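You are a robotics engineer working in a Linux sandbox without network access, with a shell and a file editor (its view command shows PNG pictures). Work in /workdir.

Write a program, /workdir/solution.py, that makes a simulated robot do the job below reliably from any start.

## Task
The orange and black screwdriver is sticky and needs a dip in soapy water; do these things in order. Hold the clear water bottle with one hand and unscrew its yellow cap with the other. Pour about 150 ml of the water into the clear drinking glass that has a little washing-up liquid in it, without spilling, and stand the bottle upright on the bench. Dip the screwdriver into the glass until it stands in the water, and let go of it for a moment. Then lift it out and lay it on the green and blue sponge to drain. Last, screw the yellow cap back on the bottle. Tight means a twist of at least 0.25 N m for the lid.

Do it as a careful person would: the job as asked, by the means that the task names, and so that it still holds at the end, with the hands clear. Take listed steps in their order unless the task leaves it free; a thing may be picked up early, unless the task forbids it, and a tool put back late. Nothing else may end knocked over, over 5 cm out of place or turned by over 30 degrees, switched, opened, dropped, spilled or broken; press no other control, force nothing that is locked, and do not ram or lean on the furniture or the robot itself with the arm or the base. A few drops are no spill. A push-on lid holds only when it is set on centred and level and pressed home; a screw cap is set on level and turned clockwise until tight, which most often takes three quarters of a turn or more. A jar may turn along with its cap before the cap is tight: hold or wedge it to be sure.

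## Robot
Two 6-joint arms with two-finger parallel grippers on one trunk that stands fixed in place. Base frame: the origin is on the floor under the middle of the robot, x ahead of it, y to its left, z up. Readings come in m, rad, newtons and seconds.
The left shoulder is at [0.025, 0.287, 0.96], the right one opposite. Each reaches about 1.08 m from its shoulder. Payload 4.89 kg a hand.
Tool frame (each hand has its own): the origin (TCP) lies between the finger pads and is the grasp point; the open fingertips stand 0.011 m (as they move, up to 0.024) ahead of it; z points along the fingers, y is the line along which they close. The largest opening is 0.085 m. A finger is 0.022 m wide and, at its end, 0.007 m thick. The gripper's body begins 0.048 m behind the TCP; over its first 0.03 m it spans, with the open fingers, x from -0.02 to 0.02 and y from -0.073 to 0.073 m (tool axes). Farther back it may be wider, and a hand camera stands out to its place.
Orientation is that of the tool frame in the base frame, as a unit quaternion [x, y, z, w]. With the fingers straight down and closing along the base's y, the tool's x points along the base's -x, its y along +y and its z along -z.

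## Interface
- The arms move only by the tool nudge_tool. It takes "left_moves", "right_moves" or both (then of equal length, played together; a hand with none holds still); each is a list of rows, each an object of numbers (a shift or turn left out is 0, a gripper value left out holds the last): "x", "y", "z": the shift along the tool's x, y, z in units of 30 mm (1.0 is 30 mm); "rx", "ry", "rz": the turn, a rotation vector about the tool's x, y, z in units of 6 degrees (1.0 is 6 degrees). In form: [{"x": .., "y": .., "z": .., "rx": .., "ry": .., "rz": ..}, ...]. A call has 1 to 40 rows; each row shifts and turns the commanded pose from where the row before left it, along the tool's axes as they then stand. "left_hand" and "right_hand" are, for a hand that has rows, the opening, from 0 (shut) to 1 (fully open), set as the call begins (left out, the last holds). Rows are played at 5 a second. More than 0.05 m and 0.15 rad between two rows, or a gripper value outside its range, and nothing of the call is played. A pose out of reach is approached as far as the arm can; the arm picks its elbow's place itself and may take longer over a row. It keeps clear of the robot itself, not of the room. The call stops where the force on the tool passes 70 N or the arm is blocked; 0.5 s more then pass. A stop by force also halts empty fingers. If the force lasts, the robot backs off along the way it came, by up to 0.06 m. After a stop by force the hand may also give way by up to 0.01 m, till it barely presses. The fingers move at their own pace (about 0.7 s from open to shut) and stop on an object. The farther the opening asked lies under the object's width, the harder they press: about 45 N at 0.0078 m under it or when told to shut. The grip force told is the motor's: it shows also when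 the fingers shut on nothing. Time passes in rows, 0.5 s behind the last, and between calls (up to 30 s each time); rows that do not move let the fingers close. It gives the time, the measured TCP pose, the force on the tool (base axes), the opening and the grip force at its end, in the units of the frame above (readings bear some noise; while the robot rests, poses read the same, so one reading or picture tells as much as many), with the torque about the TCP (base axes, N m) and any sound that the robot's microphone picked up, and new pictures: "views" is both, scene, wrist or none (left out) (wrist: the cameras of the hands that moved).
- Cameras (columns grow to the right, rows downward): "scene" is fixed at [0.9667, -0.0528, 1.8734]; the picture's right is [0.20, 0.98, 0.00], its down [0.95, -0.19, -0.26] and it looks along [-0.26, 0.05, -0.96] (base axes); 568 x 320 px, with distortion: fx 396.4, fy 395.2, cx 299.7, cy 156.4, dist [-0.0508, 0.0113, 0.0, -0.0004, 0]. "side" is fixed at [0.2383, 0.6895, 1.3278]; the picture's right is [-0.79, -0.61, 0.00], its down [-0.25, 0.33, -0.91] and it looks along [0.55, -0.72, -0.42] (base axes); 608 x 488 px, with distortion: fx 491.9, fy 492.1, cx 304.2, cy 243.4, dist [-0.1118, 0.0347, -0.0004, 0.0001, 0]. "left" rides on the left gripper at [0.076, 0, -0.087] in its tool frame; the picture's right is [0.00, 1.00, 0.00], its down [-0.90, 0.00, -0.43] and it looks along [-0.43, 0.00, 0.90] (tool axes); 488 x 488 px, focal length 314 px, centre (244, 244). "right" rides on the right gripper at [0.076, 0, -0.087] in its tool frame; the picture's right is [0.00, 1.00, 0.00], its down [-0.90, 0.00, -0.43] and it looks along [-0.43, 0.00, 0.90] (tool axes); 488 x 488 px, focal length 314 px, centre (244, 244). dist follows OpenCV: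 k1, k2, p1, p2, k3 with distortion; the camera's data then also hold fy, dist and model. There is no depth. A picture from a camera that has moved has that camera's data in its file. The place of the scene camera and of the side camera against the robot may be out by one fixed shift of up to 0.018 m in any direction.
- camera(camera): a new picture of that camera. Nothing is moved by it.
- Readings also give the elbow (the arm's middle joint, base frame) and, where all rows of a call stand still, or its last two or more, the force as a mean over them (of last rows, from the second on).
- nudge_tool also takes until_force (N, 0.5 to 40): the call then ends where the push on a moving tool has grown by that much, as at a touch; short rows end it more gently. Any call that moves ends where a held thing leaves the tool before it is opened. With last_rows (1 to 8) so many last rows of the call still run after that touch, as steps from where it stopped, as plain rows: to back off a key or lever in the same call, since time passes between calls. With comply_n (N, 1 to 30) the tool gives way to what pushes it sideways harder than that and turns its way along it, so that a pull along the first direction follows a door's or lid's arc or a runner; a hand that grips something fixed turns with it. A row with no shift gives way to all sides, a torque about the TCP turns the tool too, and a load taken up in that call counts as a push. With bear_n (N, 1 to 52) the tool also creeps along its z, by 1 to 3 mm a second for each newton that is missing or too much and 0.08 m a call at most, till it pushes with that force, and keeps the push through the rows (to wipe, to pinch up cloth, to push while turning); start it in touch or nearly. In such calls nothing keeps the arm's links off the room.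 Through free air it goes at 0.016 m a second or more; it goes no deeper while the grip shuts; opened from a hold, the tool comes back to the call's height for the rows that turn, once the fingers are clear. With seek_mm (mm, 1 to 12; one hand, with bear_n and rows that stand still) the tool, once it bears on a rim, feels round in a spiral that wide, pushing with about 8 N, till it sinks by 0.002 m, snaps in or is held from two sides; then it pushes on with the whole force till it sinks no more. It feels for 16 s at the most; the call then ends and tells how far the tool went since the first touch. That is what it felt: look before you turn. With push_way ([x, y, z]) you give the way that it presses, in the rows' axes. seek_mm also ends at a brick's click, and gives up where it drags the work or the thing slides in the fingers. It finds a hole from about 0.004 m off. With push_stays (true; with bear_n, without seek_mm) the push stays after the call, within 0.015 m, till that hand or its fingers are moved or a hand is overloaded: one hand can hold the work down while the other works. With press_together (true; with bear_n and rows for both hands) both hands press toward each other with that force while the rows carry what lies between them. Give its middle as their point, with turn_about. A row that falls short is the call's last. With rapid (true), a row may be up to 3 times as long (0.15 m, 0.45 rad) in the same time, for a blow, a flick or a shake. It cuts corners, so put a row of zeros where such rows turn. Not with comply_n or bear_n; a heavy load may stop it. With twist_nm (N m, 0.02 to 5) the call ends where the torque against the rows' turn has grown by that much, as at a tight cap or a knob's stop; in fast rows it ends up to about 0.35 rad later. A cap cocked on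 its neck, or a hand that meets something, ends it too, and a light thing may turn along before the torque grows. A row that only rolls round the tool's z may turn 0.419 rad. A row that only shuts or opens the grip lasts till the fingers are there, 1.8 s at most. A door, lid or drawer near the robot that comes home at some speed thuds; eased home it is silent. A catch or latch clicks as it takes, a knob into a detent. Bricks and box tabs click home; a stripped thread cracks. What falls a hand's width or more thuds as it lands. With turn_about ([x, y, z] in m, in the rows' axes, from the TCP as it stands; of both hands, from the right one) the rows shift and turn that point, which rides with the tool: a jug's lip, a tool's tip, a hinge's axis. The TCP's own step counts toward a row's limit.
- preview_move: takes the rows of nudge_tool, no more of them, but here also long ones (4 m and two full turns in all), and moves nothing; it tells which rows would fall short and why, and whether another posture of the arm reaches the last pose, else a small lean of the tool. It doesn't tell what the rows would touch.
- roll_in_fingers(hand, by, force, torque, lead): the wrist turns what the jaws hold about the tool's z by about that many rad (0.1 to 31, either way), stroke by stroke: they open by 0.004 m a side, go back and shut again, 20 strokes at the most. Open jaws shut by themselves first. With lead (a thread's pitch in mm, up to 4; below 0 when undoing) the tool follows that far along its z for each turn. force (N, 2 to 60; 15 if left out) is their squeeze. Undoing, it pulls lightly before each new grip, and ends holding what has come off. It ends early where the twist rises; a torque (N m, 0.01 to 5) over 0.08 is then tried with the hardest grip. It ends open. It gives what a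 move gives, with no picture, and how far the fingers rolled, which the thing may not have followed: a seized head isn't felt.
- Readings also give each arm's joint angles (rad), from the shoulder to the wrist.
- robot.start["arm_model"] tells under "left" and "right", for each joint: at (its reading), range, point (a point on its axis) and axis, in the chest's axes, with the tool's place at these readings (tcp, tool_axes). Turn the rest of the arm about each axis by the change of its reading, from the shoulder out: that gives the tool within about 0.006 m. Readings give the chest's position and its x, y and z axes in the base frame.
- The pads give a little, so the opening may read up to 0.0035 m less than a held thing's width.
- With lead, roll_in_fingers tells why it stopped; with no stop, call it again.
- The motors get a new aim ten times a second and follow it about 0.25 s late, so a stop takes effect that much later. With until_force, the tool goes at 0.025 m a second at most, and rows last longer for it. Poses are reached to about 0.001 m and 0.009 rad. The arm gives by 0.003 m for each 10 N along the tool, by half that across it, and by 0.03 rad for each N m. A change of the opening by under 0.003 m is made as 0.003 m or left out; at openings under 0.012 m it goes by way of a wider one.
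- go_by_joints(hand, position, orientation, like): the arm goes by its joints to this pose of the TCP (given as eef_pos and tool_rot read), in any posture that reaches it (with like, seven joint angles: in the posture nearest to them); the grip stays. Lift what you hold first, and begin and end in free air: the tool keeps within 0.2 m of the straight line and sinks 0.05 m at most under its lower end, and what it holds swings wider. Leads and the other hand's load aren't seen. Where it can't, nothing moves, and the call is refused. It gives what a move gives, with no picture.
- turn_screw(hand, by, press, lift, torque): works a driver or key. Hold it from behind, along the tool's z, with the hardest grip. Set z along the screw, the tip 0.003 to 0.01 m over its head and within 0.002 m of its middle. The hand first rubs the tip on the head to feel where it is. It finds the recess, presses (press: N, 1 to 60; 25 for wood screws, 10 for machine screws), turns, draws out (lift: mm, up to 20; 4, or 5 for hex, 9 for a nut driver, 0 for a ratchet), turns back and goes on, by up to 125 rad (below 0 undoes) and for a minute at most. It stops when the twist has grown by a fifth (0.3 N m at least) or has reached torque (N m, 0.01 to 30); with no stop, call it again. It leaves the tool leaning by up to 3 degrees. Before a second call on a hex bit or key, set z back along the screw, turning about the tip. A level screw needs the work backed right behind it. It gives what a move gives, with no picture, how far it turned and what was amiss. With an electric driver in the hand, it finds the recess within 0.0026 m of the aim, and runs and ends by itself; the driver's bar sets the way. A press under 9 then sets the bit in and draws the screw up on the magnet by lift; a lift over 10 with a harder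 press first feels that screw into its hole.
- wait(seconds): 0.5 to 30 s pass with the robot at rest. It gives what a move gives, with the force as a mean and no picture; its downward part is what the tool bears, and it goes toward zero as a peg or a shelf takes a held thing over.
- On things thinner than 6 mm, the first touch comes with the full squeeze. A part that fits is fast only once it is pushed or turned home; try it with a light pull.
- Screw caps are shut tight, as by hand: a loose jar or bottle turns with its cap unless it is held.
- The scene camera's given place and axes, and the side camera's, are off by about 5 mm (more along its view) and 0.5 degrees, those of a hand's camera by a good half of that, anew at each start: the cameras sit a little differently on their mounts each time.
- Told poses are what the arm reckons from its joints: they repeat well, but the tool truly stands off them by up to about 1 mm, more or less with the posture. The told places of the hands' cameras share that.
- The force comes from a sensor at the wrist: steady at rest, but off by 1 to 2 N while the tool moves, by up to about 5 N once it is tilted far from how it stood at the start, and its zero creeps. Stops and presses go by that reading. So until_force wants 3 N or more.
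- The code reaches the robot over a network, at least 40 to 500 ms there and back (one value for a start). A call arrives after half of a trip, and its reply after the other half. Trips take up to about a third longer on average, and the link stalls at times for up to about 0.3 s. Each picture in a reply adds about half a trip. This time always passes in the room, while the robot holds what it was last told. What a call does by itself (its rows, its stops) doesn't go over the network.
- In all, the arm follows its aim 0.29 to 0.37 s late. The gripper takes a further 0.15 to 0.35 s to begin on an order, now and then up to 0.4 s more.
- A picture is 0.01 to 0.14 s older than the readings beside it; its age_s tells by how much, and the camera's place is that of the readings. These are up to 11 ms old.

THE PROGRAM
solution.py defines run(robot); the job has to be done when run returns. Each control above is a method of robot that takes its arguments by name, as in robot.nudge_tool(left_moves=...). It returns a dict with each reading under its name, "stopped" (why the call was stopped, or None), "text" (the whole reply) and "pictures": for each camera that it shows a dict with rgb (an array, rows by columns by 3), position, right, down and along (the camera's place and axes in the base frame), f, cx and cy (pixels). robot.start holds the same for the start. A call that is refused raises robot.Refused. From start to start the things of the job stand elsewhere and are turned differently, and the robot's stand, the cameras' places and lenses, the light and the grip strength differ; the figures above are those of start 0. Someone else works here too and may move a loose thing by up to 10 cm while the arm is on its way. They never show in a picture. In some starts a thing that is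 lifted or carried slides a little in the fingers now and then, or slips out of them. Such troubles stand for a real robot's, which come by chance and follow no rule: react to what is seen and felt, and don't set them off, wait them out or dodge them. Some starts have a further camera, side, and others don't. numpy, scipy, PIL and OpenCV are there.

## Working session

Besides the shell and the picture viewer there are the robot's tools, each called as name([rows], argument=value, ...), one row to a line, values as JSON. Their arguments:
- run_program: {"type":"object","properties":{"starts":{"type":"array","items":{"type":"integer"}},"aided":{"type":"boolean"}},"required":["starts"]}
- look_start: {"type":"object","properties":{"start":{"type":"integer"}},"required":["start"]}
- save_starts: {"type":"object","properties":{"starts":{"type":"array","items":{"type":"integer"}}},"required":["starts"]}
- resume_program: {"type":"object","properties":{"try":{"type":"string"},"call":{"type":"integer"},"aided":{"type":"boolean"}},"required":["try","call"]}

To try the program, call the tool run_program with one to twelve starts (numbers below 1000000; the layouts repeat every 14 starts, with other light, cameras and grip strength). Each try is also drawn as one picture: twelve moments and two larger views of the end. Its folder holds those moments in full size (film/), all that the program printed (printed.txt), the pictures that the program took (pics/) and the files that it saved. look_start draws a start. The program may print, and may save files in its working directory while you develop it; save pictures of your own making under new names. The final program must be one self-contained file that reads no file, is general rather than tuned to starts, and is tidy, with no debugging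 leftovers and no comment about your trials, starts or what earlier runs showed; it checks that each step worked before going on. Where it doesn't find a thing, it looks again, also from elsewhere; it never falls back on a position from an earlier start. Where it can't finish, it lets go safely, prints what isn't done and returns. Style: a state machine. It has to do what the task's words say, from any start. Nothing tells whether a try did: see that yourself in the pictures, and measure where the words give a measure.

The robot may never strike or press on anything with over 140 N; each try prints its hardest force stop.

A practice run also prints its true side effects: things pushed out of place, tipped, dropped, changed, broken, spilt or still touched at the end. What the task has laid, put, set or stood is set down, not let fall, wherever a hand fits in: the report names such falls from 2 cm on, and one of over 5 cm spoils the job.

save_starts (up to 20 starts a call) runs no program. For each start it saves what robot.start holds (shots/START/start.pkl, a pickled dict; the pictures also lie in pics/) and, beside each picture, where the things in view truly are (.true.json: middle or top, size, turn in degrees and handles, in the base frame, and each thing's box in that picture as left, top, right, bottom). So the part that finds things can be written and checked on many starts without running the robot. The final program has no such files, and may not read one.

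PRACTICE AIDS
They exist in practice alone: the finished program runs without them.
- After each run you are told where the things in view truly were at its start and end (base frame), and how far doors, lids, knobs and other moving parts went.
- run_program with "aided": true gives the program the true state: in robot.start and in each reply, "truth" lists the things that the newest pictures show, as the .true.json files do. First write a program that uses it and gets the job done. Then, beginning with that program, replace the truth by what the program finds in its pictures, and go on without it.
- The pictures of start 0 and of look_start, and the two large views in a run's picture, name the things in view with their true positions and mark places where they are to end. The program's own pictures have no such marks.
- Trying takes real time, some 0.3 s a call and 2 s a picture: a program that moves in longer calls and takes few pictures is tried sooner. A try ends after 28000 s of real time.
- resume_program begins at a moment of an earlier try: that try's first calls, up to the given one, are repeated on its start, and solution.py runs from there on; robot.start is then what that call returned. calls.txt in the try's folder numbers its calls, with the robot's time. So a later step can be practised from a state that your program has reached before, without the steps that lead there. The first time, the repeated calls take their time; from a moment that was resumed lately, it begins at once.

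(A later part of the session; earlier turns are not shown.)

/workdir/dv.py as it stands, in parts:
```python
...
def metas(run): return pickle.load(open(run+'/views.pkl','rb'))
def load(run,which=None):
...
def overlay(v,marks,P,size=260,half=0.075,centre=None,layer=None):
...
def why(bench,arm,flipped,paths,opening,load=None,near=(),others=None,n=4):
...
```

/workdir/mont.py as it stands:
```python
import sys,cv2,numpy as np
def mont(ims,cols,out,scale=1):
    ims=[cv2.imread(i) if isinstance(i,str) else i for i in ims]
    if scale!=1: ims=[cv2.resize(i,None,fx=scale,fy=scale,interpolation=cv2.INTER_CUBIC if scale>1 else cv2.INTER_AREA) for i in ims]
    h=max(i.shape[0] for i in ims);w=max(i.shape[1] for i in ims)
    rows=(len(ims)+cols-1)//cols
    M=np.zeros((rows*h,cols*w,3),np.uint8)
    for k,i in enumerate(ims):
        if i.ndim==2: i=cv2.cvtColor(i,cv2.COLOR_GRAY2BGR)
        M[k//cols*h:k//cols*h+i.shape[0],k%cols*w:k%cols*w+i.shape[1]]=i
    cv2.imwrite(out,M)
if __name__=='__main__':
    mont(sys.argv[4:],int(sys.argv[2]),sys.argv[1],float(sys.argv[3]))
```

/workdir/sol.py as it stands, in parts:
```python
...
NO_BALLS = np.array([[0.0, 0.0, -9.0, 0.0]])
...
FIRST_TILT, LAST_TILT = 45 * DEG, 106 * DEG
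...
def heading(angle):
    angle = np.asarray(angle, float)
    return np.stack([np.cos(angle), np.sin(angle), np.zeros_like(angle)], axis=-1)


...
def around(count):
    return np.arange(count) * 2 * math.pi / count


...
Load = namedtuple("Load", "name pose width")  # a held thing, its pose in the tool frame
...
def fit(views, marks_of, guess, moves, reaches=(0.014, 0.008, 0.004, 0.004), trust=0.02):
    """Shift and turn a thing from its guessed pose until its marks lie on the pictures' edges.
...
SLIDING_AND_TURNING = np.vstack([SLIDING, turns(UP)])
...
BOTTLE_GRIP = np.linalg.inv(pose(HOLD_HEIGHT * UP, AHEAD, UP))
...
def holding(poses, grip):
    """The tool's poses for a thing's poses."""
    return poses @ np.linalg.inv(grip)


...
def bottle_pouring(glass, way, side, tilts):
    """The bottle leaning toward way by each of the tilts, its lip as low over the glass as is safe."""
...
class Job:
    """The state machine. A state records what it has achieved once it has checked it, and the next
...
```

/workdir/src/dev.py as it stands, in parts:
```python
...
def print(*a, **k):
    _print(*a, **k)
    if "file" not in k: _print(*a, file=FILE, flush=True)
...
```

```bash
cd /workdir && sed -n 341,700p src/4_job.py
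```

```text
                self.reseat_bottle(release=True)

    def reseat_bottle(self, release):
        """With the bottle standing, note it as upright in the fingers; first let it settle if asked."""
        arm = self.holder
        placed = upright(place_of(self.held_pose(arm)), bearing(arm.pose[:3, 2]))
        if release:
            self.put(arm, 0.075)
            self.grasp(arm, "bottle", 0.061, FULL_OPENING)
        arm.load = arm.load._replace(pose=np.linalg.inv(arm.pose) @ placed)

    def plan_bottle_stand(self):
        """A place for the held bottle that both hands reach and that leaves room for the later steps."""
        arm, here, needed = self.holder, self.held_pose(self.holder), self.room_needed()
        spots = np.vstack([on_bench(place_of(here)), self.bench.spots()])
        body = carried(upright(spots), balls_along(BOTTLE))
        costs = (0.5 * np.exp(-self.bench.gaps(body, ["bench"])[:, 3:].min(axis=1) / 0.02)
                 + 3 * np.exp(-gaps_between(body, needed).min(axis=1) / 0.02) + length(spots - spots[0]))
        best = None
        for index in np.argsort(costs):
            if best is not None and costs[index] > best.risk:
                break
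            above = self.bench.plan(self.capper, False, cap_approach(spots[index] + CAP_SEAT * UP), 0.06, others=NO_BALLS)
            if above is not None:
                tools = holding(upright(spots[index], bearing(here[:3, 0]) + around(24)), arm.load.pose)
                paths = np.concatenate([course(raised(tools, 0.025), tools), side_approach(tools)[:, 1::-1]], axis=1)
                steadying = arm.balls(arm.solve(tools, arm.flipped), arm.opening, None)
                crowding = hazard(gaps_between(steadying, above.balls).min(axis=1) - 0.015)
                carrying = 0.5 * (np.arange(24) + index > 0)
                best = safest([best, self.bench.plan(arm, arm.flipped, paths, FULL_OPENING, arm.load, ["bench"], NO_BALLS,
                                                     costs[index] + above.risk + crowding + carrying)])
        if best is None:
            raise Setback("there is no place to stand the bottle")
        return best

    def carry_bottle(self, plan):
        arm = self.holder
        self.rig.follow(arm, raised(arm.pose, max(0.0, plan.path[0][2, 3] - arm.pose[2, 3])), step=0.01)
        self.go(arm, plan.path[0], near=["bench"])
        self.set_down(arm, plan.path[1], force=5.0)

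    def above_neck(self, opening):
        """Bring the capping hand over the held bottle; gives the pose in which it grips a seated cap."""
        load, self.holder.load = self.holder.load, None
        self.things["bottle"] = self.holder.pose @ load.pose
        try:
            paths = cap_approach(place_of(self.things["bottle"]) + CAP_SEAT * UP)
            return self.sight_axis("bottle", self.plan(self.capper, paths, opening, near=["bottle"]))
        finally:
            self.missing.pop("bottle", None)
            self.holder.load = load._replace(pose=np.linalg.inv(self.holder.pose) @ self.things.pop("bottle"))

    def unscrew(self):
        arm = self.capper
        self.rig.fingers(arm, 0.06)
        self.rig.follow(arm, self.above_neck(0.06), step=0.015)
        reply = self.rig.call("roll_in_fingers", hand=arm.name, by=-14, force=40, torque=1.5, lead=-3)
        if "come off" not in (reply["stopped"] or "") or not 0.024 < arm.opening < 0.038:
            self.rig.release(arm, 0.06)
            self.rig.follow(arm, raised(arm.pose, 0.06))
            raise Setback("the cap has not come off")
        self.capped, self.opened = False, True
        arm.load = Load("cap", CAP_GRIP, arm.opening)
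        self.rig.follow(arm, raised(arm.pose, 0.06), step=0.01)

    def put_cap_down(self):
        arm = self.capper
        self.glance()
        spots = self.bench.spots()
        crowding = sum(np.exp(-gaps_to_posts(np.insert(spots, 3, 0.0, axis=1), posts_of(name, placed)) / 0.05)
                       for name, placed in self.things.items())
        resting = upright(spots[:, None], around(8)).reshape(-1, 4, 4)
        tools = holding(resting, arm.load.pose)
        costs = np.repeat(3 * crowding + np.exp(-(spots[:, 0] - self.bench.edge) / 0.05), 8)
        plan = self.plan(arm, course(raised(tools, 0.07), tools), 0.06, costs, near=["bench"])
        self.go(arm, plan.path[0])
        self.rig.follow(arm, raised(plan.path[1], 0.03), step=0.02)
        self.set_down(arm, plan.path[1])
        self.put(arm, 0.06)
        self.things["cap"] = upright(place_of(self.things["cap"]))
        self.rig.follow(arm, plan.path[0], step=0.02)
        self.spot("cap", [self.eyes.view(arm.name)])

    def take_cap(self):
        arm = self.capper
        self.glance()
        tools = holding(upright(place_of(self.things["cap"]), around(12)), CAP_GRIP)
        paths = course(raised(tools, 0.12), raised(tools, 0.035), tools)
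        self.reach_for("cap", self.plan(arm, paths, 0.06, near=["cap", "bench"]), 0.06)
        self.grasp(arm, "cap", 0.0316, 0.06)
        self.rig.follow(arm, raised(arm.pose, 0.07), step=0.015)

    def screw_on(self):
        arm = self.capper
        if not arm.holds("cap"):
            self.rig.fingers(arm, 0.06)
        seated = self.above_neck(0.06)
        if arm.holds("cap"):
            self.inspect(arm, [self.eyes.view(arm.name)])
            goal = moved(seated, level(place_of(arm.pose - self.held_pose(arm))) + 0.005 * UP)
            self.set_down(arm, goal)
            arm.load, self.capped = None, True
        else:
            self.rig.follow(arm, seated, step=0.015)
        reply = self.rig.call("roll_in_fingers", hand=arm.name, by=14, force=40, torque=TIGHTENING_TORQUE, lead=3)
        self.rig.release(arm, 0.06)
        self.rig.follow(arm, raised(arm.pose, 0.06), step=0.015)
        if not reply["stopped"]:
            raise Setback("the cap is not tight yet")
        self.tight = True

    # ---- pouring

    def pour(self):
        arm, watcher = self.holder, self.capper
        self.glance()
        ways = list(itertools.product(heading(around(24)), (1, -1)))
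        tilts = np.linspace(0, LAST_TILT, 9)
        paths = holding(np.array([bottle_pouring(self.things["glass"], *way, tilts) for way in ways]), arm.load.pose)
        crossing = ramp(-arm.side * place_of(backed(paths[:, 4], 0.1) - self.things["glass"])[:, 1], -0.16, 0.1)
        way, side = ways[self.plan(arm, paths, arm.opening, 2 * crossing, near=["bench"], others=NO_BALLS).index]

        def tools_at(*angles):
            return holding(bottle_pouring(self.things["glass"], way, side, angles), arm.load.pose)

        planned, sweep = self.things["glass"], arm.balls(arm.solve(tools_at(*tilts), arm.flipped), arm.opening, arm.load)
        self.park(watcher)
        self.rig.follow(arm, raised(arm.pose, max(0.0, BENCH + 0.025 - self.held_pose(arm)[2, 3])), step=0.01)
        self.go(arm, tools_at(0.0)[0], near=["bench"])
        view = self.look_at(watcher, place_of(planned) + 0.08 * UP, 0.23, (20, 30, 40), way, sweep.reshape(-1, 4))
        self.confirm("glass", [view], planned)

        def tip(tilt, turn):
            now = math.acos(min(1.0, self.held_pose(arm)[2, 2]))
            self.rig.follow(arm, tools_at(*np.linspace(now, tilt, 24)), step=0.015, turn=turn)

        try:
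            self.fill(tip, view)
        finally:
            if arm.load is not None:
                tip(0.0, 0.1)

    def fill(self, tip, before):
        """Pour in portions; after each, tip back till the stream stops and read the level in the glass."""
        tilts = np.arange(FIRST_TILT, LAST_TILT, DEG)
        kept, level_before = bottle_capacity(tilts), self.surface
        tilt, volume = FIRST_TILT, glass_volume(self.surface)
        while volume < WANTED - 5:
            if tilt >= tilts[-1]:
                raise Setback("the bottle gives no more water")
            tip(tilt, 0.05)
            self.rig.wait(2.0)
            tip(tilt - 8 * DEG, 0.05)
            self.rig.wait(1.5)
            view = self.eyes.view(self.capper.name)
            self.inspect(self.holder, [view])
            self.surface = max(self.surface, water_level(before, view, self.things["glass"], level_before))
            rise, volume = glass_volume(self.surface) - volume, glass_volume(self.surface)
            portion = np.clip(WANTED + 3 - volume - rise, -10.0, 38.0)  # about another rise is still to come
            tilt = np.interp(portion - np.interp(tilt, tilts, kept), -kept, tilts)
        self.poured = True

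    def stand_bottle(self):
        arm = self.holder
        self.park(self.capper)
        self.glance()
        self.carry_bottle(self.plan_bottle_stand())
        self.reseat_bottle(release=False)
        self.leave_bottle()
        self.stood = self.poured

    def leave_bottle(self):
        """Let go of the standing bottle, back off, and see that it stands."""
        arm = self.holder
        self.put(arm, FULL_OPENING)
        self.rig.follow(arm, side_approach(arm.pose)[1::-1], step=0.02)
        self.spot("bottle", [self.eyes.view(arm.name)])
        self.park(arm)

    # ---- the screwdriver

    def driver_goals(self, goal):
        """Paths of the screwdriver to a goal, what it may touch there, and the opening that frees it."""
        if goal == "glass":
            return driver_into(self.things["glass"]), ["glass", "bench"], FULL_OPENING
        if goal == "sponge":
            sponge = self.things["sponge"]
            yaws = bearing(sponge[:3, 0]) + np.array([0, 180, -15, 15, 165, 195]) * DEG
            return driver_onto(place_of(sponge)[None] + SPONGE_SIZE[2] * UP, yaws), ["sponge"], 0.055
        return driver_onto(self.bench.spots(0.08), around(8)), ["bench"], 0.055

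    def plan_place(self, arm, flipped, grip, goal, others=None, costs=0.0):
        paths, near, opening = self.driver_goals(goal)
        tools = holding(paths, grip)
        tools = np.concatenate([tools, backed(tools[:, -1:], 0.08)], axis=1)
        return self.bench.plan(arm, flipped, tools, opening, Load("driver", grip, 0.0), near, others, costs)

    def plan_transfer(self, rest, goal):
        """The hand, posture and grip that take the screwdriver most safely from its rest to the goal."""
        placed, standing = self.things["driver"], rest == "glass"
        poses = spun(placed, around(16)) if standing else pose(place_of(placed), placed[:3, 2], -UP)[None]
        lift = -0.135 * placed[:3, 2] if standing else 0.09 * UP
        transfers = []
        for arm, flipped, (cost, grip) in itertools.product(self.rig.arms, (False, True), driver_grips()):
            tools = holding(poses, grip)
            paths = course(backed(tools, 0.11), backed(tools, 0.05), tools, moved(tools, lift / 2), moved(tools, lift))
            pick = self.bench.plan(arm, flipped, paths, FULL_OPENING if standing else 0.055, None, ["driver", "bench"],
                                   NO_BALLS, cost + POSTURE_COST * (flipped != arm.flipped))
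            if pick is not None:
                with self.bench.supposing("driver", None):
                    place = self.plan_place(arm, flipped, grip, goal, NO_BALLS)
                if place is not None:
                    transfers.append(Transfer(pick.risk + place.risk, pick, grip, place))
        return safest(transfers)

    def plan_lifts(self):
        """For each way in which the screwdriver may lean in the glass, how to get it to the sponge."""
        lifts = []
        for leaning in driver_in_glass(self.things["glass"], RESTING_LEAN):
            with self.bench.supposing("driver", leaning):
                lifts.append(self.plan_transfer("glass", "sponge"))
        return lifts

    def room_needed(self):
        """Spheres that the later steps are likely to sweep."""
        needed = [NO_BALLS]
        if "cap" in self.things:
            needed += [[[*place_of(self.things["cap"]) + height * UP, 0.07] for height in (0.05, 0.15)]]
        if self.poured and not self.dipped:
            lift = safest(self.plan_lifts())
            dip = self.plan_transfer("bench", "glass")
            needed += [plan.balls for transfer in (dip, lift) if transfer for plan in (transfer.pick, transfer.place)]
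        return np.vstack(needed)

    def take_driver(self):
        for arm in self.rig.arms:
            self.park(arm)
        self.glance()
        standing = self.driver_rest == "glass"
        transfer = (self.plan_transfer(self.driver_rest, "sponge" if self.dipped else "glass")
                    or self.plan_transfer(self.driver_rest, "bench"))
        if transfer is None:
            raise Setback("there is no room to take the screwdriver")
        pick, opening = transfer.pick, FULL_OPENING if standing else 0.055
        self.reach_for("driver", pick._replace(path=pick.path[:3]), opening)
        self.grasp(pick.arm, "driver", 0.031, opening)
        lift = -0.135 * self.held_pose(pick.arm)[:3, 2] if standing else 0.09 * UP
        self.rig.follow(pick.arm, moved(pick.arm.pose, lift), step=0.012)
        if standing:
            self.rig.wait(2.0)

    def hover(self, goal, costs=0.0):
        """Carry the screwdriver to the start of its way to the goal; None if this grip allows no way."""
        arm = self.carrier()
        plan = self.plan_place(arm, arm.flipped, arm.load.pose, goal, costs=costs)
        if plan is not None:
            self.go(arm, plan.path[0])
        return plan

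    def dip(self):
        arm = self.carrier()
        watcher, planned = self.rig.other(arm), self.things["glass"]
        plan = self.hover("glass", np.repeat([lift.risk if lift else 10.0 for lift in self.plan_lifts()], SPINS))
        if plan is None:
            return self.put_driver_down()
        standing = plan.path[2] @ arm.load.pose
        view = self.look_at(watcher, place_of(planned) + 0.16 * UP, 0.36, (15, 28, 40), arm.pose[:3, 2], plan.balls)
        standing = self.confirm("glass", [view], planned) @ standing
        if not self.inspect(arm, [view, self.eyes.view(arm.name)]):
            return self.put_driver_down()
        standing = pose(place_of(standing), standing[:3, 2], self.held_pose(arm)[:3, 0])
        goal = holding(standing, arm.load.pose)
        self.rig.follow(arm, holding(backed(standing, 0.135), arm.load.pose), step=0.015)
        self.set_down(arm, goal, standing[:3, 2])
        if length(place_of(arm.pose - goal)) > 0.02:
            self.rig.follow(arm, holding(backed(standing, 0.135), arm.load.pose), step=0.015)
            raise Setback("the screwdriver did not reach the floor of the glass")
        self.put(arm, FULL_OPENING)
        self.driver_rest = "glass"
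        self.rig.follow(arm, backed(arm.pose, 0.08), step=0.012)
        self.rig.wait(2.0)
        self.spot("driver", [self.eyes.view(each.name) for each in self.rig.arms])
        self.dipped = True

    def drain(self):
        arm, planned = self.carrier(), self.things["sponge"]
        plan = self.hover("sponge")
        if plan is None:
            return self.put_driver_down()
        views = [self.eyes.view(arm.name), self.eyes.view("scene")]
        resting = self.confirm("sponge", views, planned) @ plan.path[2] @ arm.load.pose
        self.inspect(arm, views[:1])
        self.lay_driver(resting, "sponge")
        balance = apply(self.things["driver"], DRIVER_BALANCE * UP[None])[0]
        if length(level(balance - place_of(self.things["sponge"]))) > 0.035:
            raise Setback("the screwdriver does not lie well on the sponge")
        self.drained = True
        self.park(arm)

    def put_driver_down(self):
        """Lay the screwdriver on the bench, from where it can be taken anew."""
        plan = self.hover("bench")
        if plan is None:
            raise Setback("there is no place to lay the screwdriver")
        self.lay_driver(plan.path[2] @ plan.arm.load.pose, "bench")

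    def lay_driver(self, resting, rest):
        arm = self.carrier()
        goal = holding(pose(place_of(resting), resting[:3, 2], self.held_pose(arm)[:3, 0]), arm.load.pose)
        self.rig.follow(arm, raised(goal, 0.035), step=0.015)
        self.set_down(arm, goal, force=3.0)
        self.put(arm, 0.055)
        self.things["driver"], self.driver_rest = resting, rest
        self.rig.follow(arm, backed(arm.pose, 0.08), step=0.012)
        self.spot("driver", [self.eyes.view(arm.name)])

    # ---- the end

    def clear_hands(self):
        self.park(self.capper)
        if self.holder.holds("bottle"):
            self.leave_bottle()
        self.clear = True


def run(robot):
    Job(robot).run()
```

```bash
cd /workdir && cat src/dev.py dv.py lg.py build.py ed.py; ls runs; ls runs/011_start9 | head -50
```

```text
# ---- development hooks (not part of the final program)
import pickle, time, traceback
np.set_printoptions(precision=4, suppress=True, linewidth=200)
STOP_AT = None
LOG = []
TRUE = {}
KEY = {"bottle": "water bottle", "glass": "drinking glass", "driver": "cross screwdriver", "sponge": "sponge", "cap": "lid"}
FILE = open("log.txt", "w")
JOB = []
def log(*a):
    print(*a, file=FILE, flush=True)
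_print = print
def print(*a, **k):
    _print(*a, **k)
    if "file" not in k: _print(*a, file=FILE, flush=True)
NCALL = [0]
class Spy:
    def __init__(s, robot): s.r = robot; s.start = robot.start; s.Refused = robot.Refused
    def __getattr__(s, name):
        def f(**k):
            NCALL[0] += 1
            rep = getattr(s.r, name)(**k)
            if name == "camera":
                TRUE.clear()
                for t in rep.get("truth", []): TRUE[t["name"]] = t
                return rep
            h = k.get("hand") or ("left" if "left_moves" in k else "right")
            log(f"   #{NCALL[0]} t={rep['t']:.1f} {name} {h}", {a: (len(b) if isinstance(b, list) else b) for a, b in k.items() if a not in ("hand","position","orientation","like")},
                np.round(rep[h + "_eef_pos"], 4), "F", np.round(rep[h + "_wrist_force"], 1), "w", rep[h + "_grip_width"], rep["stopped"] or "")
            if name == "roll_in_fingers": log("      ", {a: rep[a] for a in rep if a in ("fingers rolled", "strokes")}, rep[h + "_ft_torque"], rep["left_ft_torque"], rep["left_wrist_force"])
            extra = [l for l in rep["text"].split("\n") if any(w in l.lower() for w in ("sound", "heard", "short", "thud", "crack", "click"))]
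            if extra: log("      TEXT", extra)
            return rep
        return f
_view = Eyes.view
def view(self, camera):
    v = _view(self, camera)
    j = JOB[0]
    LOG.append(dict(camera=camera, cam={k: x for k, x in v.camera.items() if k != "rgb"}, tint=v.tint, truth=dict(TRUE), things=dict(j.things),
                    screens=np.vstack([a.balls(a.joints, a.opening, None) for a in self.rig.arms]), state=j.next_state().name, surface=j.surface,
                    arms=[(a.pose, a.opening, a.load and tuple(a.load)) for a in self.rig.arms], capped=j.capped, rest=j.driver_rest, mounts=dict(self.mounts)))
    log(f"   view {len(LOG) - 1} {camera}")
    pickle.dump(LOG, open("views.pkl", "wb"))
    return v
Eyes.view = view
def error(name, P):
    t = TRUE.get(KEY[name])
    if not t: return ""
    if name == "bottle" and t["tilt"] > 3: pass
    c = place_of(P) + {"bottle": 0.1065, "glass": 0.055, "driver": 0.102, "sponge": 0.016, "cap": 0.0065}[name] * P[:3, 2]
    return f"err {np.round((c - t['centre']) * 1000, 1)} tilt {t.get('tilt')}"
_locate = locate
def locate(views, guesses, marks, moves, last=None):
    P = _locate(views, guesses, marks, moves, last)
    if P is not None: log("   locate q", [round(float(fit([v], marks, P, moves).quality), 2) for v in views])
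    return P
_spot = Job.spot
def spot(self, name, views):
    b = self.things[name]; P = _spot(self, name, views)
    log("   spot", name, place_of(P), "moved", np.round(place_of(P - b) * 1000, 1), error(name, P))
    return P
Job.spot = spot
_inspect = Job.inspect
def inspect(self, arm, views):
    b = self.held_pose(arm); ok = _inspect(self, arm, views); P = self.held_pose(arm)
    log("   inspect", arm.load.name, ok, "moved", np.round(place_of(P - b) * 1000, 1), "deg", round(float(strides(np.stack([b, P]))[1][0] / DEG), 1), "before", error(arm.load.name, b), "after", error(arm.load.name, P))
    return ok
Job.inspect = inspect
_level = water_level
def water_level(*a):
    h = _level(*a); log(f"   level {h:.4f} ml {glass_volume(h):.0f} tilt {math.acos(min(1, JOB[0].held_pose(JOB[0].holder)[2, 2])) / DEG:.1f}"); return h
_next = Job.next_state
class Stop(Exception): pass
def run(robot):
    job = Job(Spy(robot)); JOB.append(job)
    for st in State:
        if hasattr(job, st.value):
            def wrap(f=getattr(job, st.value), st=st):
                if st.name == STOP_AT: raise Stop
                try: f()
                finally:
                    pickle.dump(dict(n=NCALL[0], job={k: v for k, v in job.__dict__.items() if k in ("missing","driver_rest","surface","capped","opened","poured","stood","dipped","drained","tight","clear")}, things=job.things, edge=job.bench.edge,
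                                     room=None if job.bench.room is None else job.bench.room.astype(np.float16), tints=job.eyes.tints, mounts=job.eyes.mounts, loads=[a.load and tuple(a.load) for a in job.rig.arms]), open(f"state{NCALL[0]}.pkl", "wb"))
                    log(f" after {st.name} #{NCALL[0]} cpu {time.process_time():.0f}", {n: place_of(P)[:2].round(3).tolist() for n, P in job.things.items()})
            setattr(job, st.value, wrap)
    if RESUME:
        s = pickle.loads(RESUME); job.__dict__.update(s["job"]); job.things.update(s["things"]); job.bench.edge = s["edge"]; job.bench.room = s["room"].astype(float)
        job.eyes.tints, job.eyes.mounts = s["tints"], s["mounts"]
        for a, l in zip(job.rig.arms, s["loads"]): a.load = l and Load(*l)
        NCALL[0] = s["n"]
    try: job.run()
    except Stop: pass
    except Exception: print(traceback.format_exc())
RESUME = None
"""offline helpers: load(run) -> list of (View, meta); overlay(view, marks, pose)"""
from sol import *
import pickle,glob,sys,time
from mont import mont
from t_col import truth
np.set_printoptions(precision=3,suppress=True,linewidth=200)
KEY = {"bottle": "water bottle", "glass": "drinking glass", "driver": "cross screwdriver", "sponge": "sponge", "cap": "lid"}
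def metas(run): return pickle.load(open(run+'/views.pkl','rb'))
def load(run,which=None):
    L=metas(run); fs=[f for f in sorted(glob.glob(run+'/pics/*.png')) if not f.split('/')[-1].startswith('000')]
    fs=fs[len(fs)-len(L):]
    def pic(i): return dict(L[i]['cam'],rgb=cv2.imread(fs[i])[...,::-1].copy(),name=L[i]['camera'])
    def told(m): return pose(*(np.array(m['cam'][k]) for k in("position","along","right")))
    eyes=Eyes(None)
    if 'mounts' in L[-1]: eyes.mounts=L[-1]['mounts']
    else:
        for k,c in enumerate(('left','right')):
            idx=[i for i,m in enumerate(L) if m['camera']==c][:2]
            eyes.mounts[c]=np.linalg.inv(L[idx[0]]['arms'][k][0])@told(L[idx[0]])
            eyes.tints[c]=L[idx[0]]['tint']; eyes.calibrate(c,[View(pic(i),told(L[i]),L[i]['tint'],NO_BALLS) for i in idx])
    out=[]
    for i,(m,f) in enumerate(zip(L,fs)):
        if which is not None and i not in which: continue
        c=m['camera']; assert c in f,(i,f)
        m['i']=i; m['file']=f
        P=m['arms'][c=='right'][0]@eyes.mounts[c] if c in('left','right') else eyes.mounts.get(c,told(m))
        out.append((View(pic(i),P,m['tint'],m['screens']),m))
    return out
def true_pose(name,t):
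    c=np.array(t['centre'])
    if name=='driver':
        a=heading(t['yaw']*DEG)
        if t.get('tilt',0)>3: a=unit(c-np.array(t['handles'][0]))
        return axis_pose(c-0.102*a,a)
    if name=='sponge':
        k=np.array(t['corners']); e=[level(k[(i+1)%4]-k[i]) for i in range(4)]; return upright(c,bearing(max(e,key=length)))
    return upright(c)
def overlay(v,marks,P,size=260,half=0.075,centre=None,layer=None):
    c=place_of(P)+0.05*P[:3,2] if centre is None else centre
    uv=v.project(c[None])[0]; k=size/(2*half*v.scale(c))
    M=np.array([[k,0,size/2-k*uv[0]],[0,k,size/2-k*uv[1]]])
    src=v.camera['rgb'][...,::-1] if layer is None else cv2.cvtColor((v.layers[layer].clip(0,1)*255).astype(np.uint8),cv2.COLOR_GRAY2BGR)
    im=cv2.warpAffine(np.ascontiguousarray(src),M,(size,size),flags=cv2.INTER_CUBIC)
    if layer is None: im=cv2.convertScaleAbs(im,alpha=1.4)
    for m in (marks(v,P) if marks else []):
        seen=v.sees(apply(P,m.points)); off,st=trace(v,P,m,0.003)
        for p,s,o,g,n in zip(v.project(apply(P,m.points)),seen,off,st,m.normals):
            q=(M@np.append(p,1)); col=(255,0,0) if not s else (0,255,0) if g>0.4 else (0,255,255) if g>0.15 else (0,0,255)
            cv2.circle(im,(int(q[0]*8),int(q[1]*8)),8,col,-1,cv2.LINE_AA,3)
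    return im
def survey_run(st): return glob.glob(f'runs/00[89]_start{st}')[0]
def why(bench,arm,flipped,paths,opening,load=None,near=(),others=None,n=4):
    q=arm.solve(paths,flipped); fr=arm.freedom(q).min(1); jm=np.abs(np.diff(q,axis=1)).max(axis=(1,2),initial=0); u=np.flatnonzero((fr>0)&(jm<1.8))
    print(f'  why {arm.name} flipped={flipped}: {len(paths)} paths, {np.isfinite(fr).sum()} reachable, {len(u)} usable')
    if not len(u): return
    B=arm.balls(q[u],opening,load); others=bench.rig.other(arm).balls_now() if others is None else others
    G={'other':gaps_between(B,others)-0.015}; th=bench.things; room=bench.room
    bench.things={}; G['clutter/bench']=bench.gaps(B,near); bench.things=th
    for k,P in th.items():
        g=gaps_to_posts(B,posts_of(k,P))
        if k in near: g[...,FIRST_PAD:]=1
        G[k]=g
    A=np.stack(list(G.values()),1); w=A.reshape(len(u),-1).min(1)
    for i in np.argsort(-w)[:n]:
        o,k,b=np.unravel_index(A[i].argmin(),A[i].shape); print(f'    cand {u[i]} gap {w[i]:.3f} {list(G)[o]} key {k} ball {b} at {B[i,k,b]} free {fr[u[i]]:.3f} z {paths[u[i],-1,:3,2].round(2)}')
"""lg.py run STATE[:k] ... : compact log of those states"""
import sys,re
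L=open(sys.argv[1]+'/log.txt').read().split('\n'); want=sys.argv[2:]; on=False; seen={}
for l in L:
    if re.fullmatch('[A-Z_]+',l):
        seen[l]=seen.get(l,0)+1; on=l in want or f'{l}:{seen[l]}' in want
    if on and not l.startswith(' after'):
        l=re.sub(r"nudge_tool (\w)\w+ \{'\w+': (\d+)(.*?)\}",r"\1 \2r\3",l); l=re.sub(r' +',' ',l).replace("'",'').replace('[ ','[').replace(' ]',']')
        print(l[:170])
"""build.py [final | dev [stop=STATE] [resume=runs/.../stateN.pkl]]"""
import glob,sys,zlib,base64
src=''.join(open(f).read() for f in sorted(glob.glob('/workdir/src/[0-9]_*.py')))
open('/workdir/sol.py','w').write(src)
mode=sys.argv[1] if len(sys.argv)>1 else None
if mode=='final': open('/workdir/solution.py','w').write(src)
elif mode:
    dev=open(f'/workdir/src/{mode}.py').read()
    for a in sys.argv[2:]:
        k,v=a.split('=')
        if k=='stop': dev+=f'STOP_AT = {v!r}\n'
        if k=='resume': dev+=f'import zlib,base64\nRESUME = zlib.decompress(base64.b64decode({base64.b64encode(zlib.compress(open(v,"rb").read()))!r}))\n'
    open('/workdir/solution.py','w').write(src+'\n\n'+dev)
def sub(f,*pairs):
    s=open(f).read()
    for a,b in pairs:
        assert s.count(a)==1,(f,a,s.count(a))
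        s=s.replace(a,b)
    open(f,'w').write(s)
def block(f,start,end,new):
    s=open(f).read(); assert s.count(start)==1,(f,start,s.count(start)); i=s.index(start); j=s.index(end,i+1) if end else len(s)
    open(f,'w').write(s[:i]+new+s[j:])
C,S,B,J=('/workdir/src/'+n+'.py' for n in('1_core','2_sight','3_bench','4_job'))
002_start9
003_start9
004_start9
005_start9
006_start9
007_start0
007_start1
007_start11
007_start13
007_start4
007_start5
007_start6
007_start8
008_start0
008_start1
008_start2
008_start3
009_start10
009_start11
009_start12
009_start13
009_start4
009_start5
009_start6
009_start7
009_start8
009_start9
010_start10
010_start12
010_start2
010_start9
011_start10
011_start12
011_start2
011_start9
calls.txt
film
film.png
log.txt
pics
printed.txt
solution.py
state13.pkl
state28.pkl
state36.pkl
state44.pkl
state45.pkl
state47.pkl
state48.pkl
state49.pkl
state50.pkl
state59.pkl
views.pkl
```

```bash
cd /workdir && python3 lg.py runs/011_start2 DRAIN:1 SEARCH:1 | head -40; python3 lg.py runs/011_start10 DRAIN:1 | head; cat > t_d.py <<'E'
from dv import *
ims=[]
for r in ('runs/011_start2','runs/011_start10','runs/011_start12'):
    L=metas(r); idx=[i for i,m in enumerate(L) if m['state']=='DRAIN'][:2]
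    for v,m in load(r,idx):
        P=m['things']['sponge']
        s=fit([v],sponge_marks,P,SLIDING_AND_TURNING); print(r,m['camera'],s.quality)
        ims.append(cv2.resize(v.camera['rgb'][...,::-1],(400,400)))
        ims.append(overlay(v,sponge_marks,P,400,0.12))
mont(ims,4,'v/a.png',1)
E
python3 t_d.py
```

```text
DRAIN
 #148 t=345.8 r 32r [0.6538 0.2374 0.9009] F [0.3 -0.3 1.] w 0.034 
 view 37 right
 view 38 scene
 setback: the sponge is not to be seen where it was
SEARCH
 #151 t=346.9 l 1r, left_hand: 1.0 [0.6201 0.4398 1.1705] F [2.4 -2.7 2.2] w 0.0851 
 #152 t=350.9 go_by_joints left {} [0.5199 0.4404 1.1705] F [-0.2 -0.2 0.5] w 0.0851 
 #153 t=353.2 l 8r [0.6805 0.3694 1.1493] F [-0.4 0.3 0.1] w 0.0851 
 view 39 left
 #155 t=356.6 l 13r [0.6807 0.0999 1.1504] F [-0.2 0.3 0.4] w 0.0851 
 view 40 left
 #157 t=360.4 l 15r [0.5587 -0.1189 1.154] F [0.2 0.4 0.5] w 0.0851 
 TEXT [left hand out of reach, approached as far as the arm can: row 15 (row 15: the arm would meet the other arm; short by 0.004 m and 0.0 rad)]
 view 41 left
 #159 t=366.8 l 28r [0.5229 0.4403 1.1719] F [-0.1 0.6 0.8] w 0.0851 
 view 42 scene
 locate q [0.82, 0.6, 0.0, 0.57]
DRAIN
 #168 t=414.8 r 38r [0.7066 0.0413 0.9157] F [0.3 0.1 -0.5] w 0.0324 
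 #169 t=416.2 r 2r [0.714 0.0472 0.8971] F [0.2 0.6 -0.2] w 0.0324 
 view 40 right
 view 41 scene
 setback: the sponge is not to be seen where it was
runs/011_start2 right 0.5449168180415501
runs/011_start2 scene 0.6111111111111112
runs/011_start10 right 0.1369543789230021
runs/011_start10 scene 0.0
runs/011_start12 left 0.5164106976215196
runs/011_start12 scene 0.9047326677138521
```

View /workdir/v/a.png

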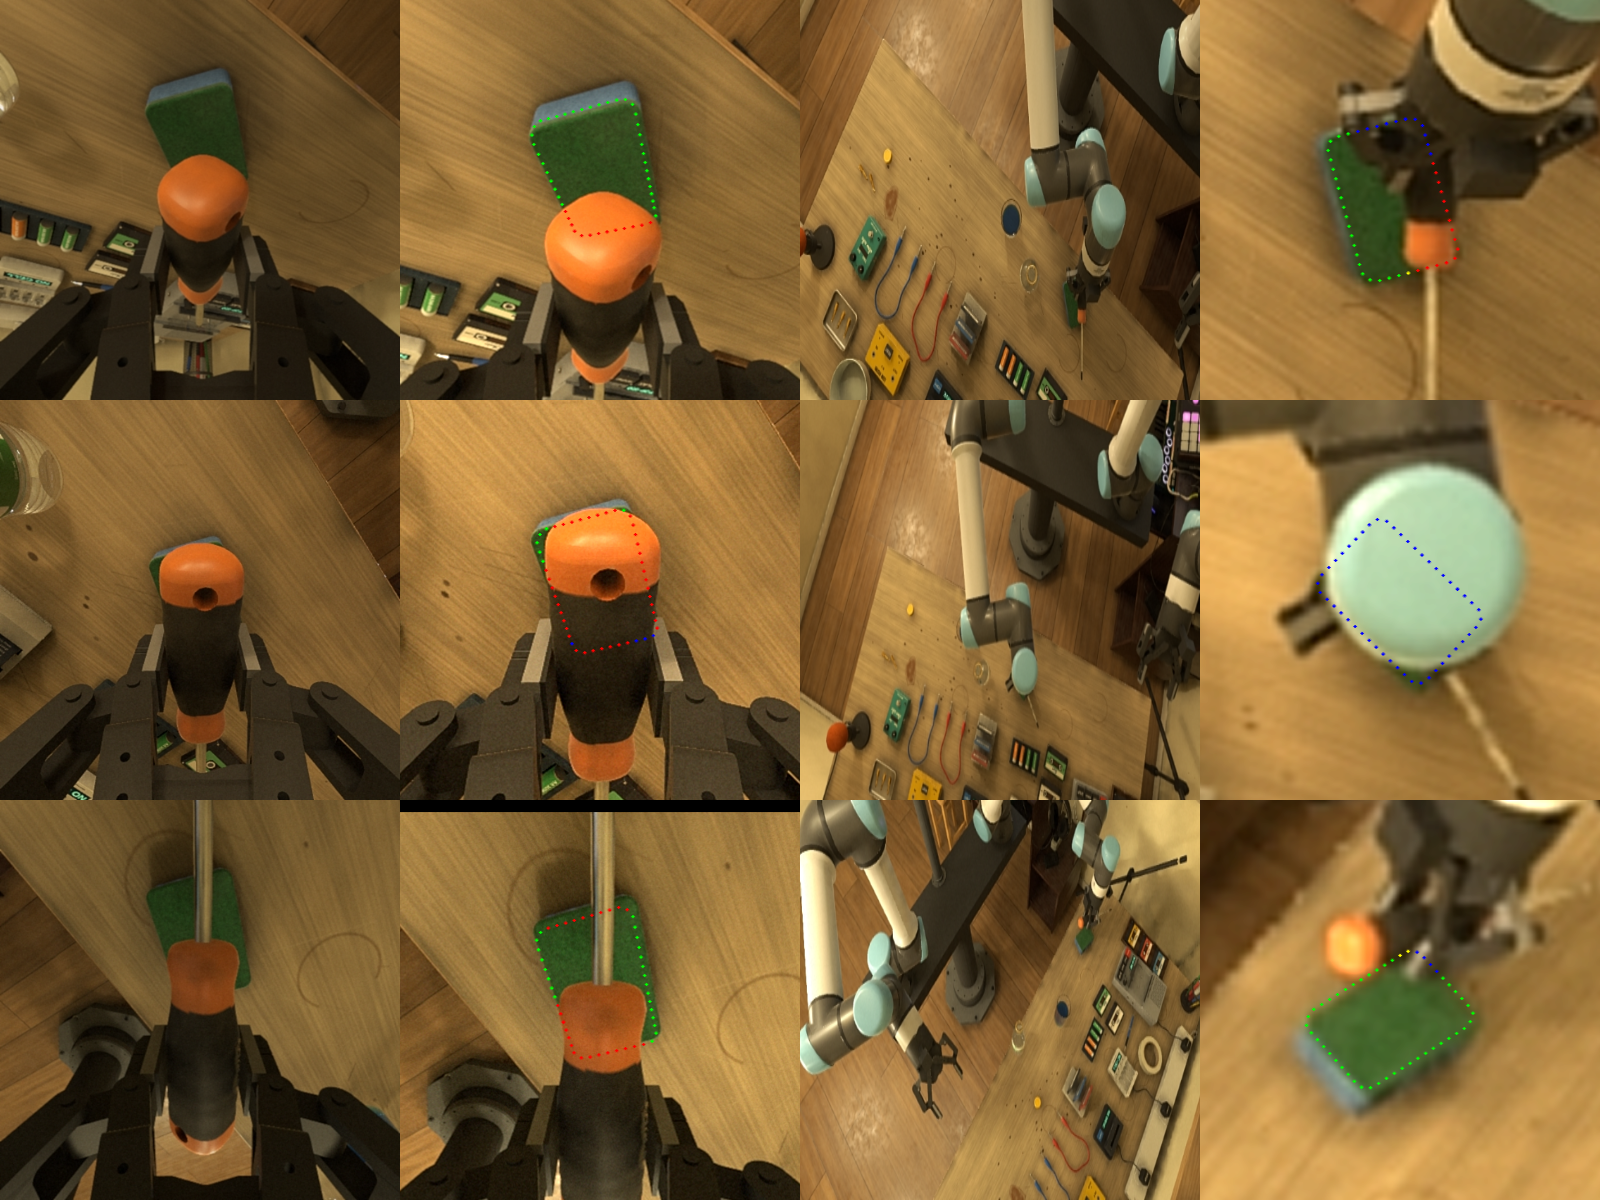

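```bash
cd /workdir && grep -a "after" runs/011_start9/log.txt | cut -c1-220 | head -8; cat t_fake.py | head -120; cat > t_p.py <<'E'
from dv import *
r='runs/011_start9'
s=pickle.load(open(r+'/state44.pkl','rb')); st=pickle.load(open('shots/9/start.pkl','rb'))
class R: start=st
j=Job(R); j.things.update(s['things']); j.bench.room=s['room'].astype(float); j.bench.edge=s['edge']
arm=j.holder; arm.load=Load(*s['loads'][0]); print(arm.load.pose, BOTTLE_GRIP)
ways = list(itertools.product(heading(around(24)), (1, -1)))
tilts = np.linspace(0, LAST_TILT, 9)
paths = holding(np.array([bottle_pouring(j.things["glass"], *way, tilts) for way in ways]), arm.load.pose)
why(j.bench,arm,True,paths,0.061,arm.load,['bench'],NO_BALLS,8)
E
python3 t_p.py
```

```text
 after SURVEY #13 cpu 4 {'bottle': [0.78, 0.077], 'glass': [0.792, -0.203], 'sponge': [0.79, 0.299], 'driver': [0.578, -0.323]}
 after HOLD_BOTTLE #28 cpu 4 {'glass': [0.792, -0.203], 'sponge': [0.79, 0.299], 'driver': [0.578, -0.323]}
 after UNSCREW #36 cpu 5 {'glass': [0.792, -0.203], 'sponge': [0.79, 0.299], 'driver': [0.578, -0.323]}
 after PUT_CAP_DOWN #44 cpu 5 {'glass': [0.792, -0.203], 'sponge': [0.79, 0.299], 'driver': [0.578, -0.323], 'cap': [0.758, -0.52]}
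 after POUR #45 cpu 5 {'glass': [0.792, -0.203], 'sponge': [0.79, 0.299], 'driver': [0.578, -0.323], 'cap': [0.758, -0.52]}
 after POUR #47 cpu 5 {'glass': [0.792, -0.203], 'sponge': [0.79, 0.299], 'driver': [0.578, -0.323], 'cap': [0.758, -0.52]}
 after POUR #48 cpu 5 {'glass': [0.792, -0.203], 'sponge': [0.79, 0.299], 'driver': [0.578, -0.323], 'cap': [0.758, -0.52]}
 after POUR #49 cpu 5 {'glass': [0.792, -0.203], 'sponge': [0.79, 0.299], 'driver': [0.578, -0.323], 'cap': [0.758, -0.52]}
"""kinematic dry run: t_fake.py [-v] [-p seed] layouts..."""
import sol,io,contextlib,traceback
from dv import *
class Refused(Exception): pass
class Fake:
    Refused=Refused
    def __init__(s,st):
        s.start=pickle.load(open(f'shots/{st}/start.pkl','rb')); s.arms={h:Arm(h,s.start) for h in('left','right')}; s.t=0; s.width=0; s.mingap=(9,''); s.job=None
    def reply(s,stopped=None):
        r={'stopped':stopped}
        for h,a in s.arms.items():
            r.update({h+'_eef_pos':place_of(a.pose),h+'_tool_rot':Rotation.from_matrix(a.pose[:3,:3]).as_quat(),h+'_joint angles':np.insert(a.joints,2,0),h+'_grip_width':a.opening,h+'_wrist_force':[0,0,0],h+'_ft_torque':[0,0,0]})
        return r
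    def nudge_tool(s,**k):
        for h,a in s.arms.items():
            if h+'_hand' in k: a.opening=k[h+'_hand']*0.085 or s.width
            rows=k.get(h+'_moves',[]); assert len(rows)<=40
            for r in rows:
                d=np.array([r.get(n,0) for n in 'xyz'])*0.03; w=np.array([r.get('r'+n,0) for n in 'xyz'])*6*DEG
                assert length(d)<=0.05 and length(w)<=0.15,(d,w)
                D=np.eye(4); D[:3,:3]=Rotation.from_rotvec(w).as_matrix(); D[:3,3]=d
                q=a.solve(a.pose@D,a.flipped)
                if not np.isfinite(q).all() or np.abs(q-a.joints).max()>1 or (q<a.limits[:,0]).any() or (q>a.limits[:,1]).any(): return s.reply()
                a.pose=a.pose@D; a.joints=q; s.t+=0.2
        s.t+=0.8
        return s.reply()
    def wait(s,seconds): s.t+=seconds; return s.reply()
    def go_by_joints(s,hand,position,orientation,like):
        a=s.arms[hand]; a.joints=np.delete(like,2); a.flipped=a.joints[4]<0; a.pose=a.frames(a.joints)[0]; s.t+=6; return s.reply()
    def roll_in_fingers(s,hand,by,**k):
        s.arms[hand].opening=0.0316; return s.reply('it has come off')
class V: pass
class J(Job):
    def survey(s):
        for a in s.rig.arms: s.park(a)
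        S=pickle.load(open(sorted(glob.glob(survey_run(s.st)+'/state*.pkl'))[-1],'rb')); T=truth(s.st)
        s.things.update(S['things']); s.bench.chart([v for v,m in load(survey_run(s.st))[-5:-1]])
        for n in s.things: s.things[n]=true_pose(n,T[KEY[n]])
        s.things['driver']=moved(s.things['driver'],(BENCH+HANDLE_RADIUS-s.things['driver'][2,3])*UP)
        if s.seed:
            rng=np.random.default_rng(s.seed*100+s.st); n=list(s.things)[(s.seed+s.st)%4]; P=s.things.pop(n)
            for _ in range(200):
                Q=moved(P,heading(rng.uniform(0,7))*rng.uniform(0.05,0.1)); po=posts_of(n,Q); b=po.copy(); b[:,2]=BENCH+0.005; b=b[:6] if n=='driver' else b
                if s.bench.gaps(np.vstack([b]*1)+[0,0,0.0,0],['bench']).min()>-9 and min(gaps_to_posts(b,posts_of(m,R)).min() for m,R in s.things.items())>0.025 and b[:,0].min()>s.bench.edge+0.03 and np.abs(b[:,1]+0.02).max()<0.6:
                    cells=(b[:,:3]-GRID[0,0])/VOXEL
                    if (ndimage.map_coordinates(s.bench.room,cells.T,order=1,mode='nearest')-b[:,3]).min()>0.01: P=Q; break
            s.things[n]=P; s.note=f'{n}->{place_of(P)[:2].round(2)}'
    def glance(s): pass
    def spot(s,n,views):
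        if n=='driver' and s.driver_rest=='glass':
            a=s.things[n][:3,2]; l=-unit(level(a)); ax=-math.cos(24*DEG)*UP-math.sin(24*DEG)*l
            if a[2]<-0.95: s.things[n]=axis_pose(place_of(s.things['glass'])+GLASS_FLOOR*UP-0.024*l-DRIVER_LENGTH*ax,ax)
        return s.things[n]
    def inspect(s,*a,**k): return True
    def grasp(s,arm,name,width,opening): s.rig.robot.width=width; return super().grasp(arm,name,width,opening)
    def set_down(s,arm,goal,way=-UP,force=4): s.rig.follow(arm,goal)
def one(st,seed,verbose):
    f=Fake(st); j=J(f); j.st=st; j.seed=seed; j.note=''
    j.eyes.view=lambda c:V(); j.eyes.correct=lambda *a:None
    sol.water_level=lambda b,a,g,k:(j.surface if j.held_pose(j.holder)[2,2]>0.33 else j.surface+0.0105)
    risks=[]; op=Bench.plan
    og=j.go
    def go(arm,goal,flipped=None,near=()):
        og(arm,goal,flipped,near)
        if verbose: print(f'   go {arm.name} {"F" if arm.flipped else "P"}',place_of(goal),'z',goal[:3,2].round(2),'x',goal[:3,0].round(2))
    j.go=go
    opl=j.plan
    def plan(*a,**k):
        try: p=opl(*a,**k)
        except Setback:
            if verbose and not getattr(j,'told',0):
                j.told=1; print('  why',{n:place_of(P)[:2] for n,P in j.things.items()})
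                for fl in (False,True): why(j.bench,a[0],fl,a[1],a[2],a[0].load,k.get('near',()),k.get('others'))
            raise
        risks.append(f'{j.next_state().name[:4]}{p.risk:.1f}'); return p
    j.plan=plan
    opt=j.plan_transfer
    def pt(rest,goal):
        t=opt(rest,goal)
        if j.next_state() is State.TAKE_DRIVER: risks.append(f'[{goal[:2]} '+(f'{t.pick.arm.name[0]}{"F" if t.pick.flipped else "P"} b{math.degrees(math.asin(t.grip[2,2])):.0f}{"+" if t.grip[0,2]>0 else "-"} {t.pick.risk:.1f}+{t.place.risk:.1f}]' if t else 'None]'))
        return t
    j.plan_transfer=pt
    out=io.StringIO(); t0=time.time()
    with contextlib.redirect_stdout(sys.stdout if verbose else out):
        try: j.run()
        except Exception: print('setback',traceback.format_exc()[-900:])
    L=out.getvalue().split('\n')
    print(st,j.note,'OK' if j.clear else 'FAIL',f't{f.t:.0f} cpu{time.time()-t0:.0f}',' '.join(risks),*[f'\n    {L[i-1]} {l}' for i,l in enumerate(L) if 'setback' in l or 'Error' in l or 'File' in l][:6])
if __name__=='__main__':
    a=sys.argv[1:]; v='-v' in a; a=[x for x in a if x!='-v']; seed=0
    if a and a[0]=='-p': seed=int(a[1]); a=a[2:]
    for st in map(int,a or range(14)): one(st,seed,v)
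[[ 0.005 -0.003  1.    -0.095]
 [-0.64  -0.769  0.001  0.   ]
 [ 0.769 -0.64  -0.006  0.003]
 [ 0.     0.     0.     1.   ]] [[ 0.     0.     1.    -0.095]
 [-0.    -1.    -0.    -0.   ]
 [ 1.     0.     0.     0.   ]
 [ 0.     0.     0.     1.   ]]
  why left flipped=True: 48 paths, 4 reachable, 3 usable
    cand 9 gap -0.090 clutter/bench key 5 ball 13 at [ 0.593 -0.149  0.71   0.05 ] free 0.054 z [ 0.75 -0.24  0.62]
    cand 7 gap -0.090 clutter/bench key 5 ball 13 at [ 0.614 -0.1    0.71   0.05 ] free 0.039 z [ 0.66 -0.42  0.62]
    cand 5 gap -0.090 clutter/bench key 5 ball 13 at [ 0.647 -0.057  0.71   0.05 ] free 0.010 z [ 0.53 -0.58  0.62]
```

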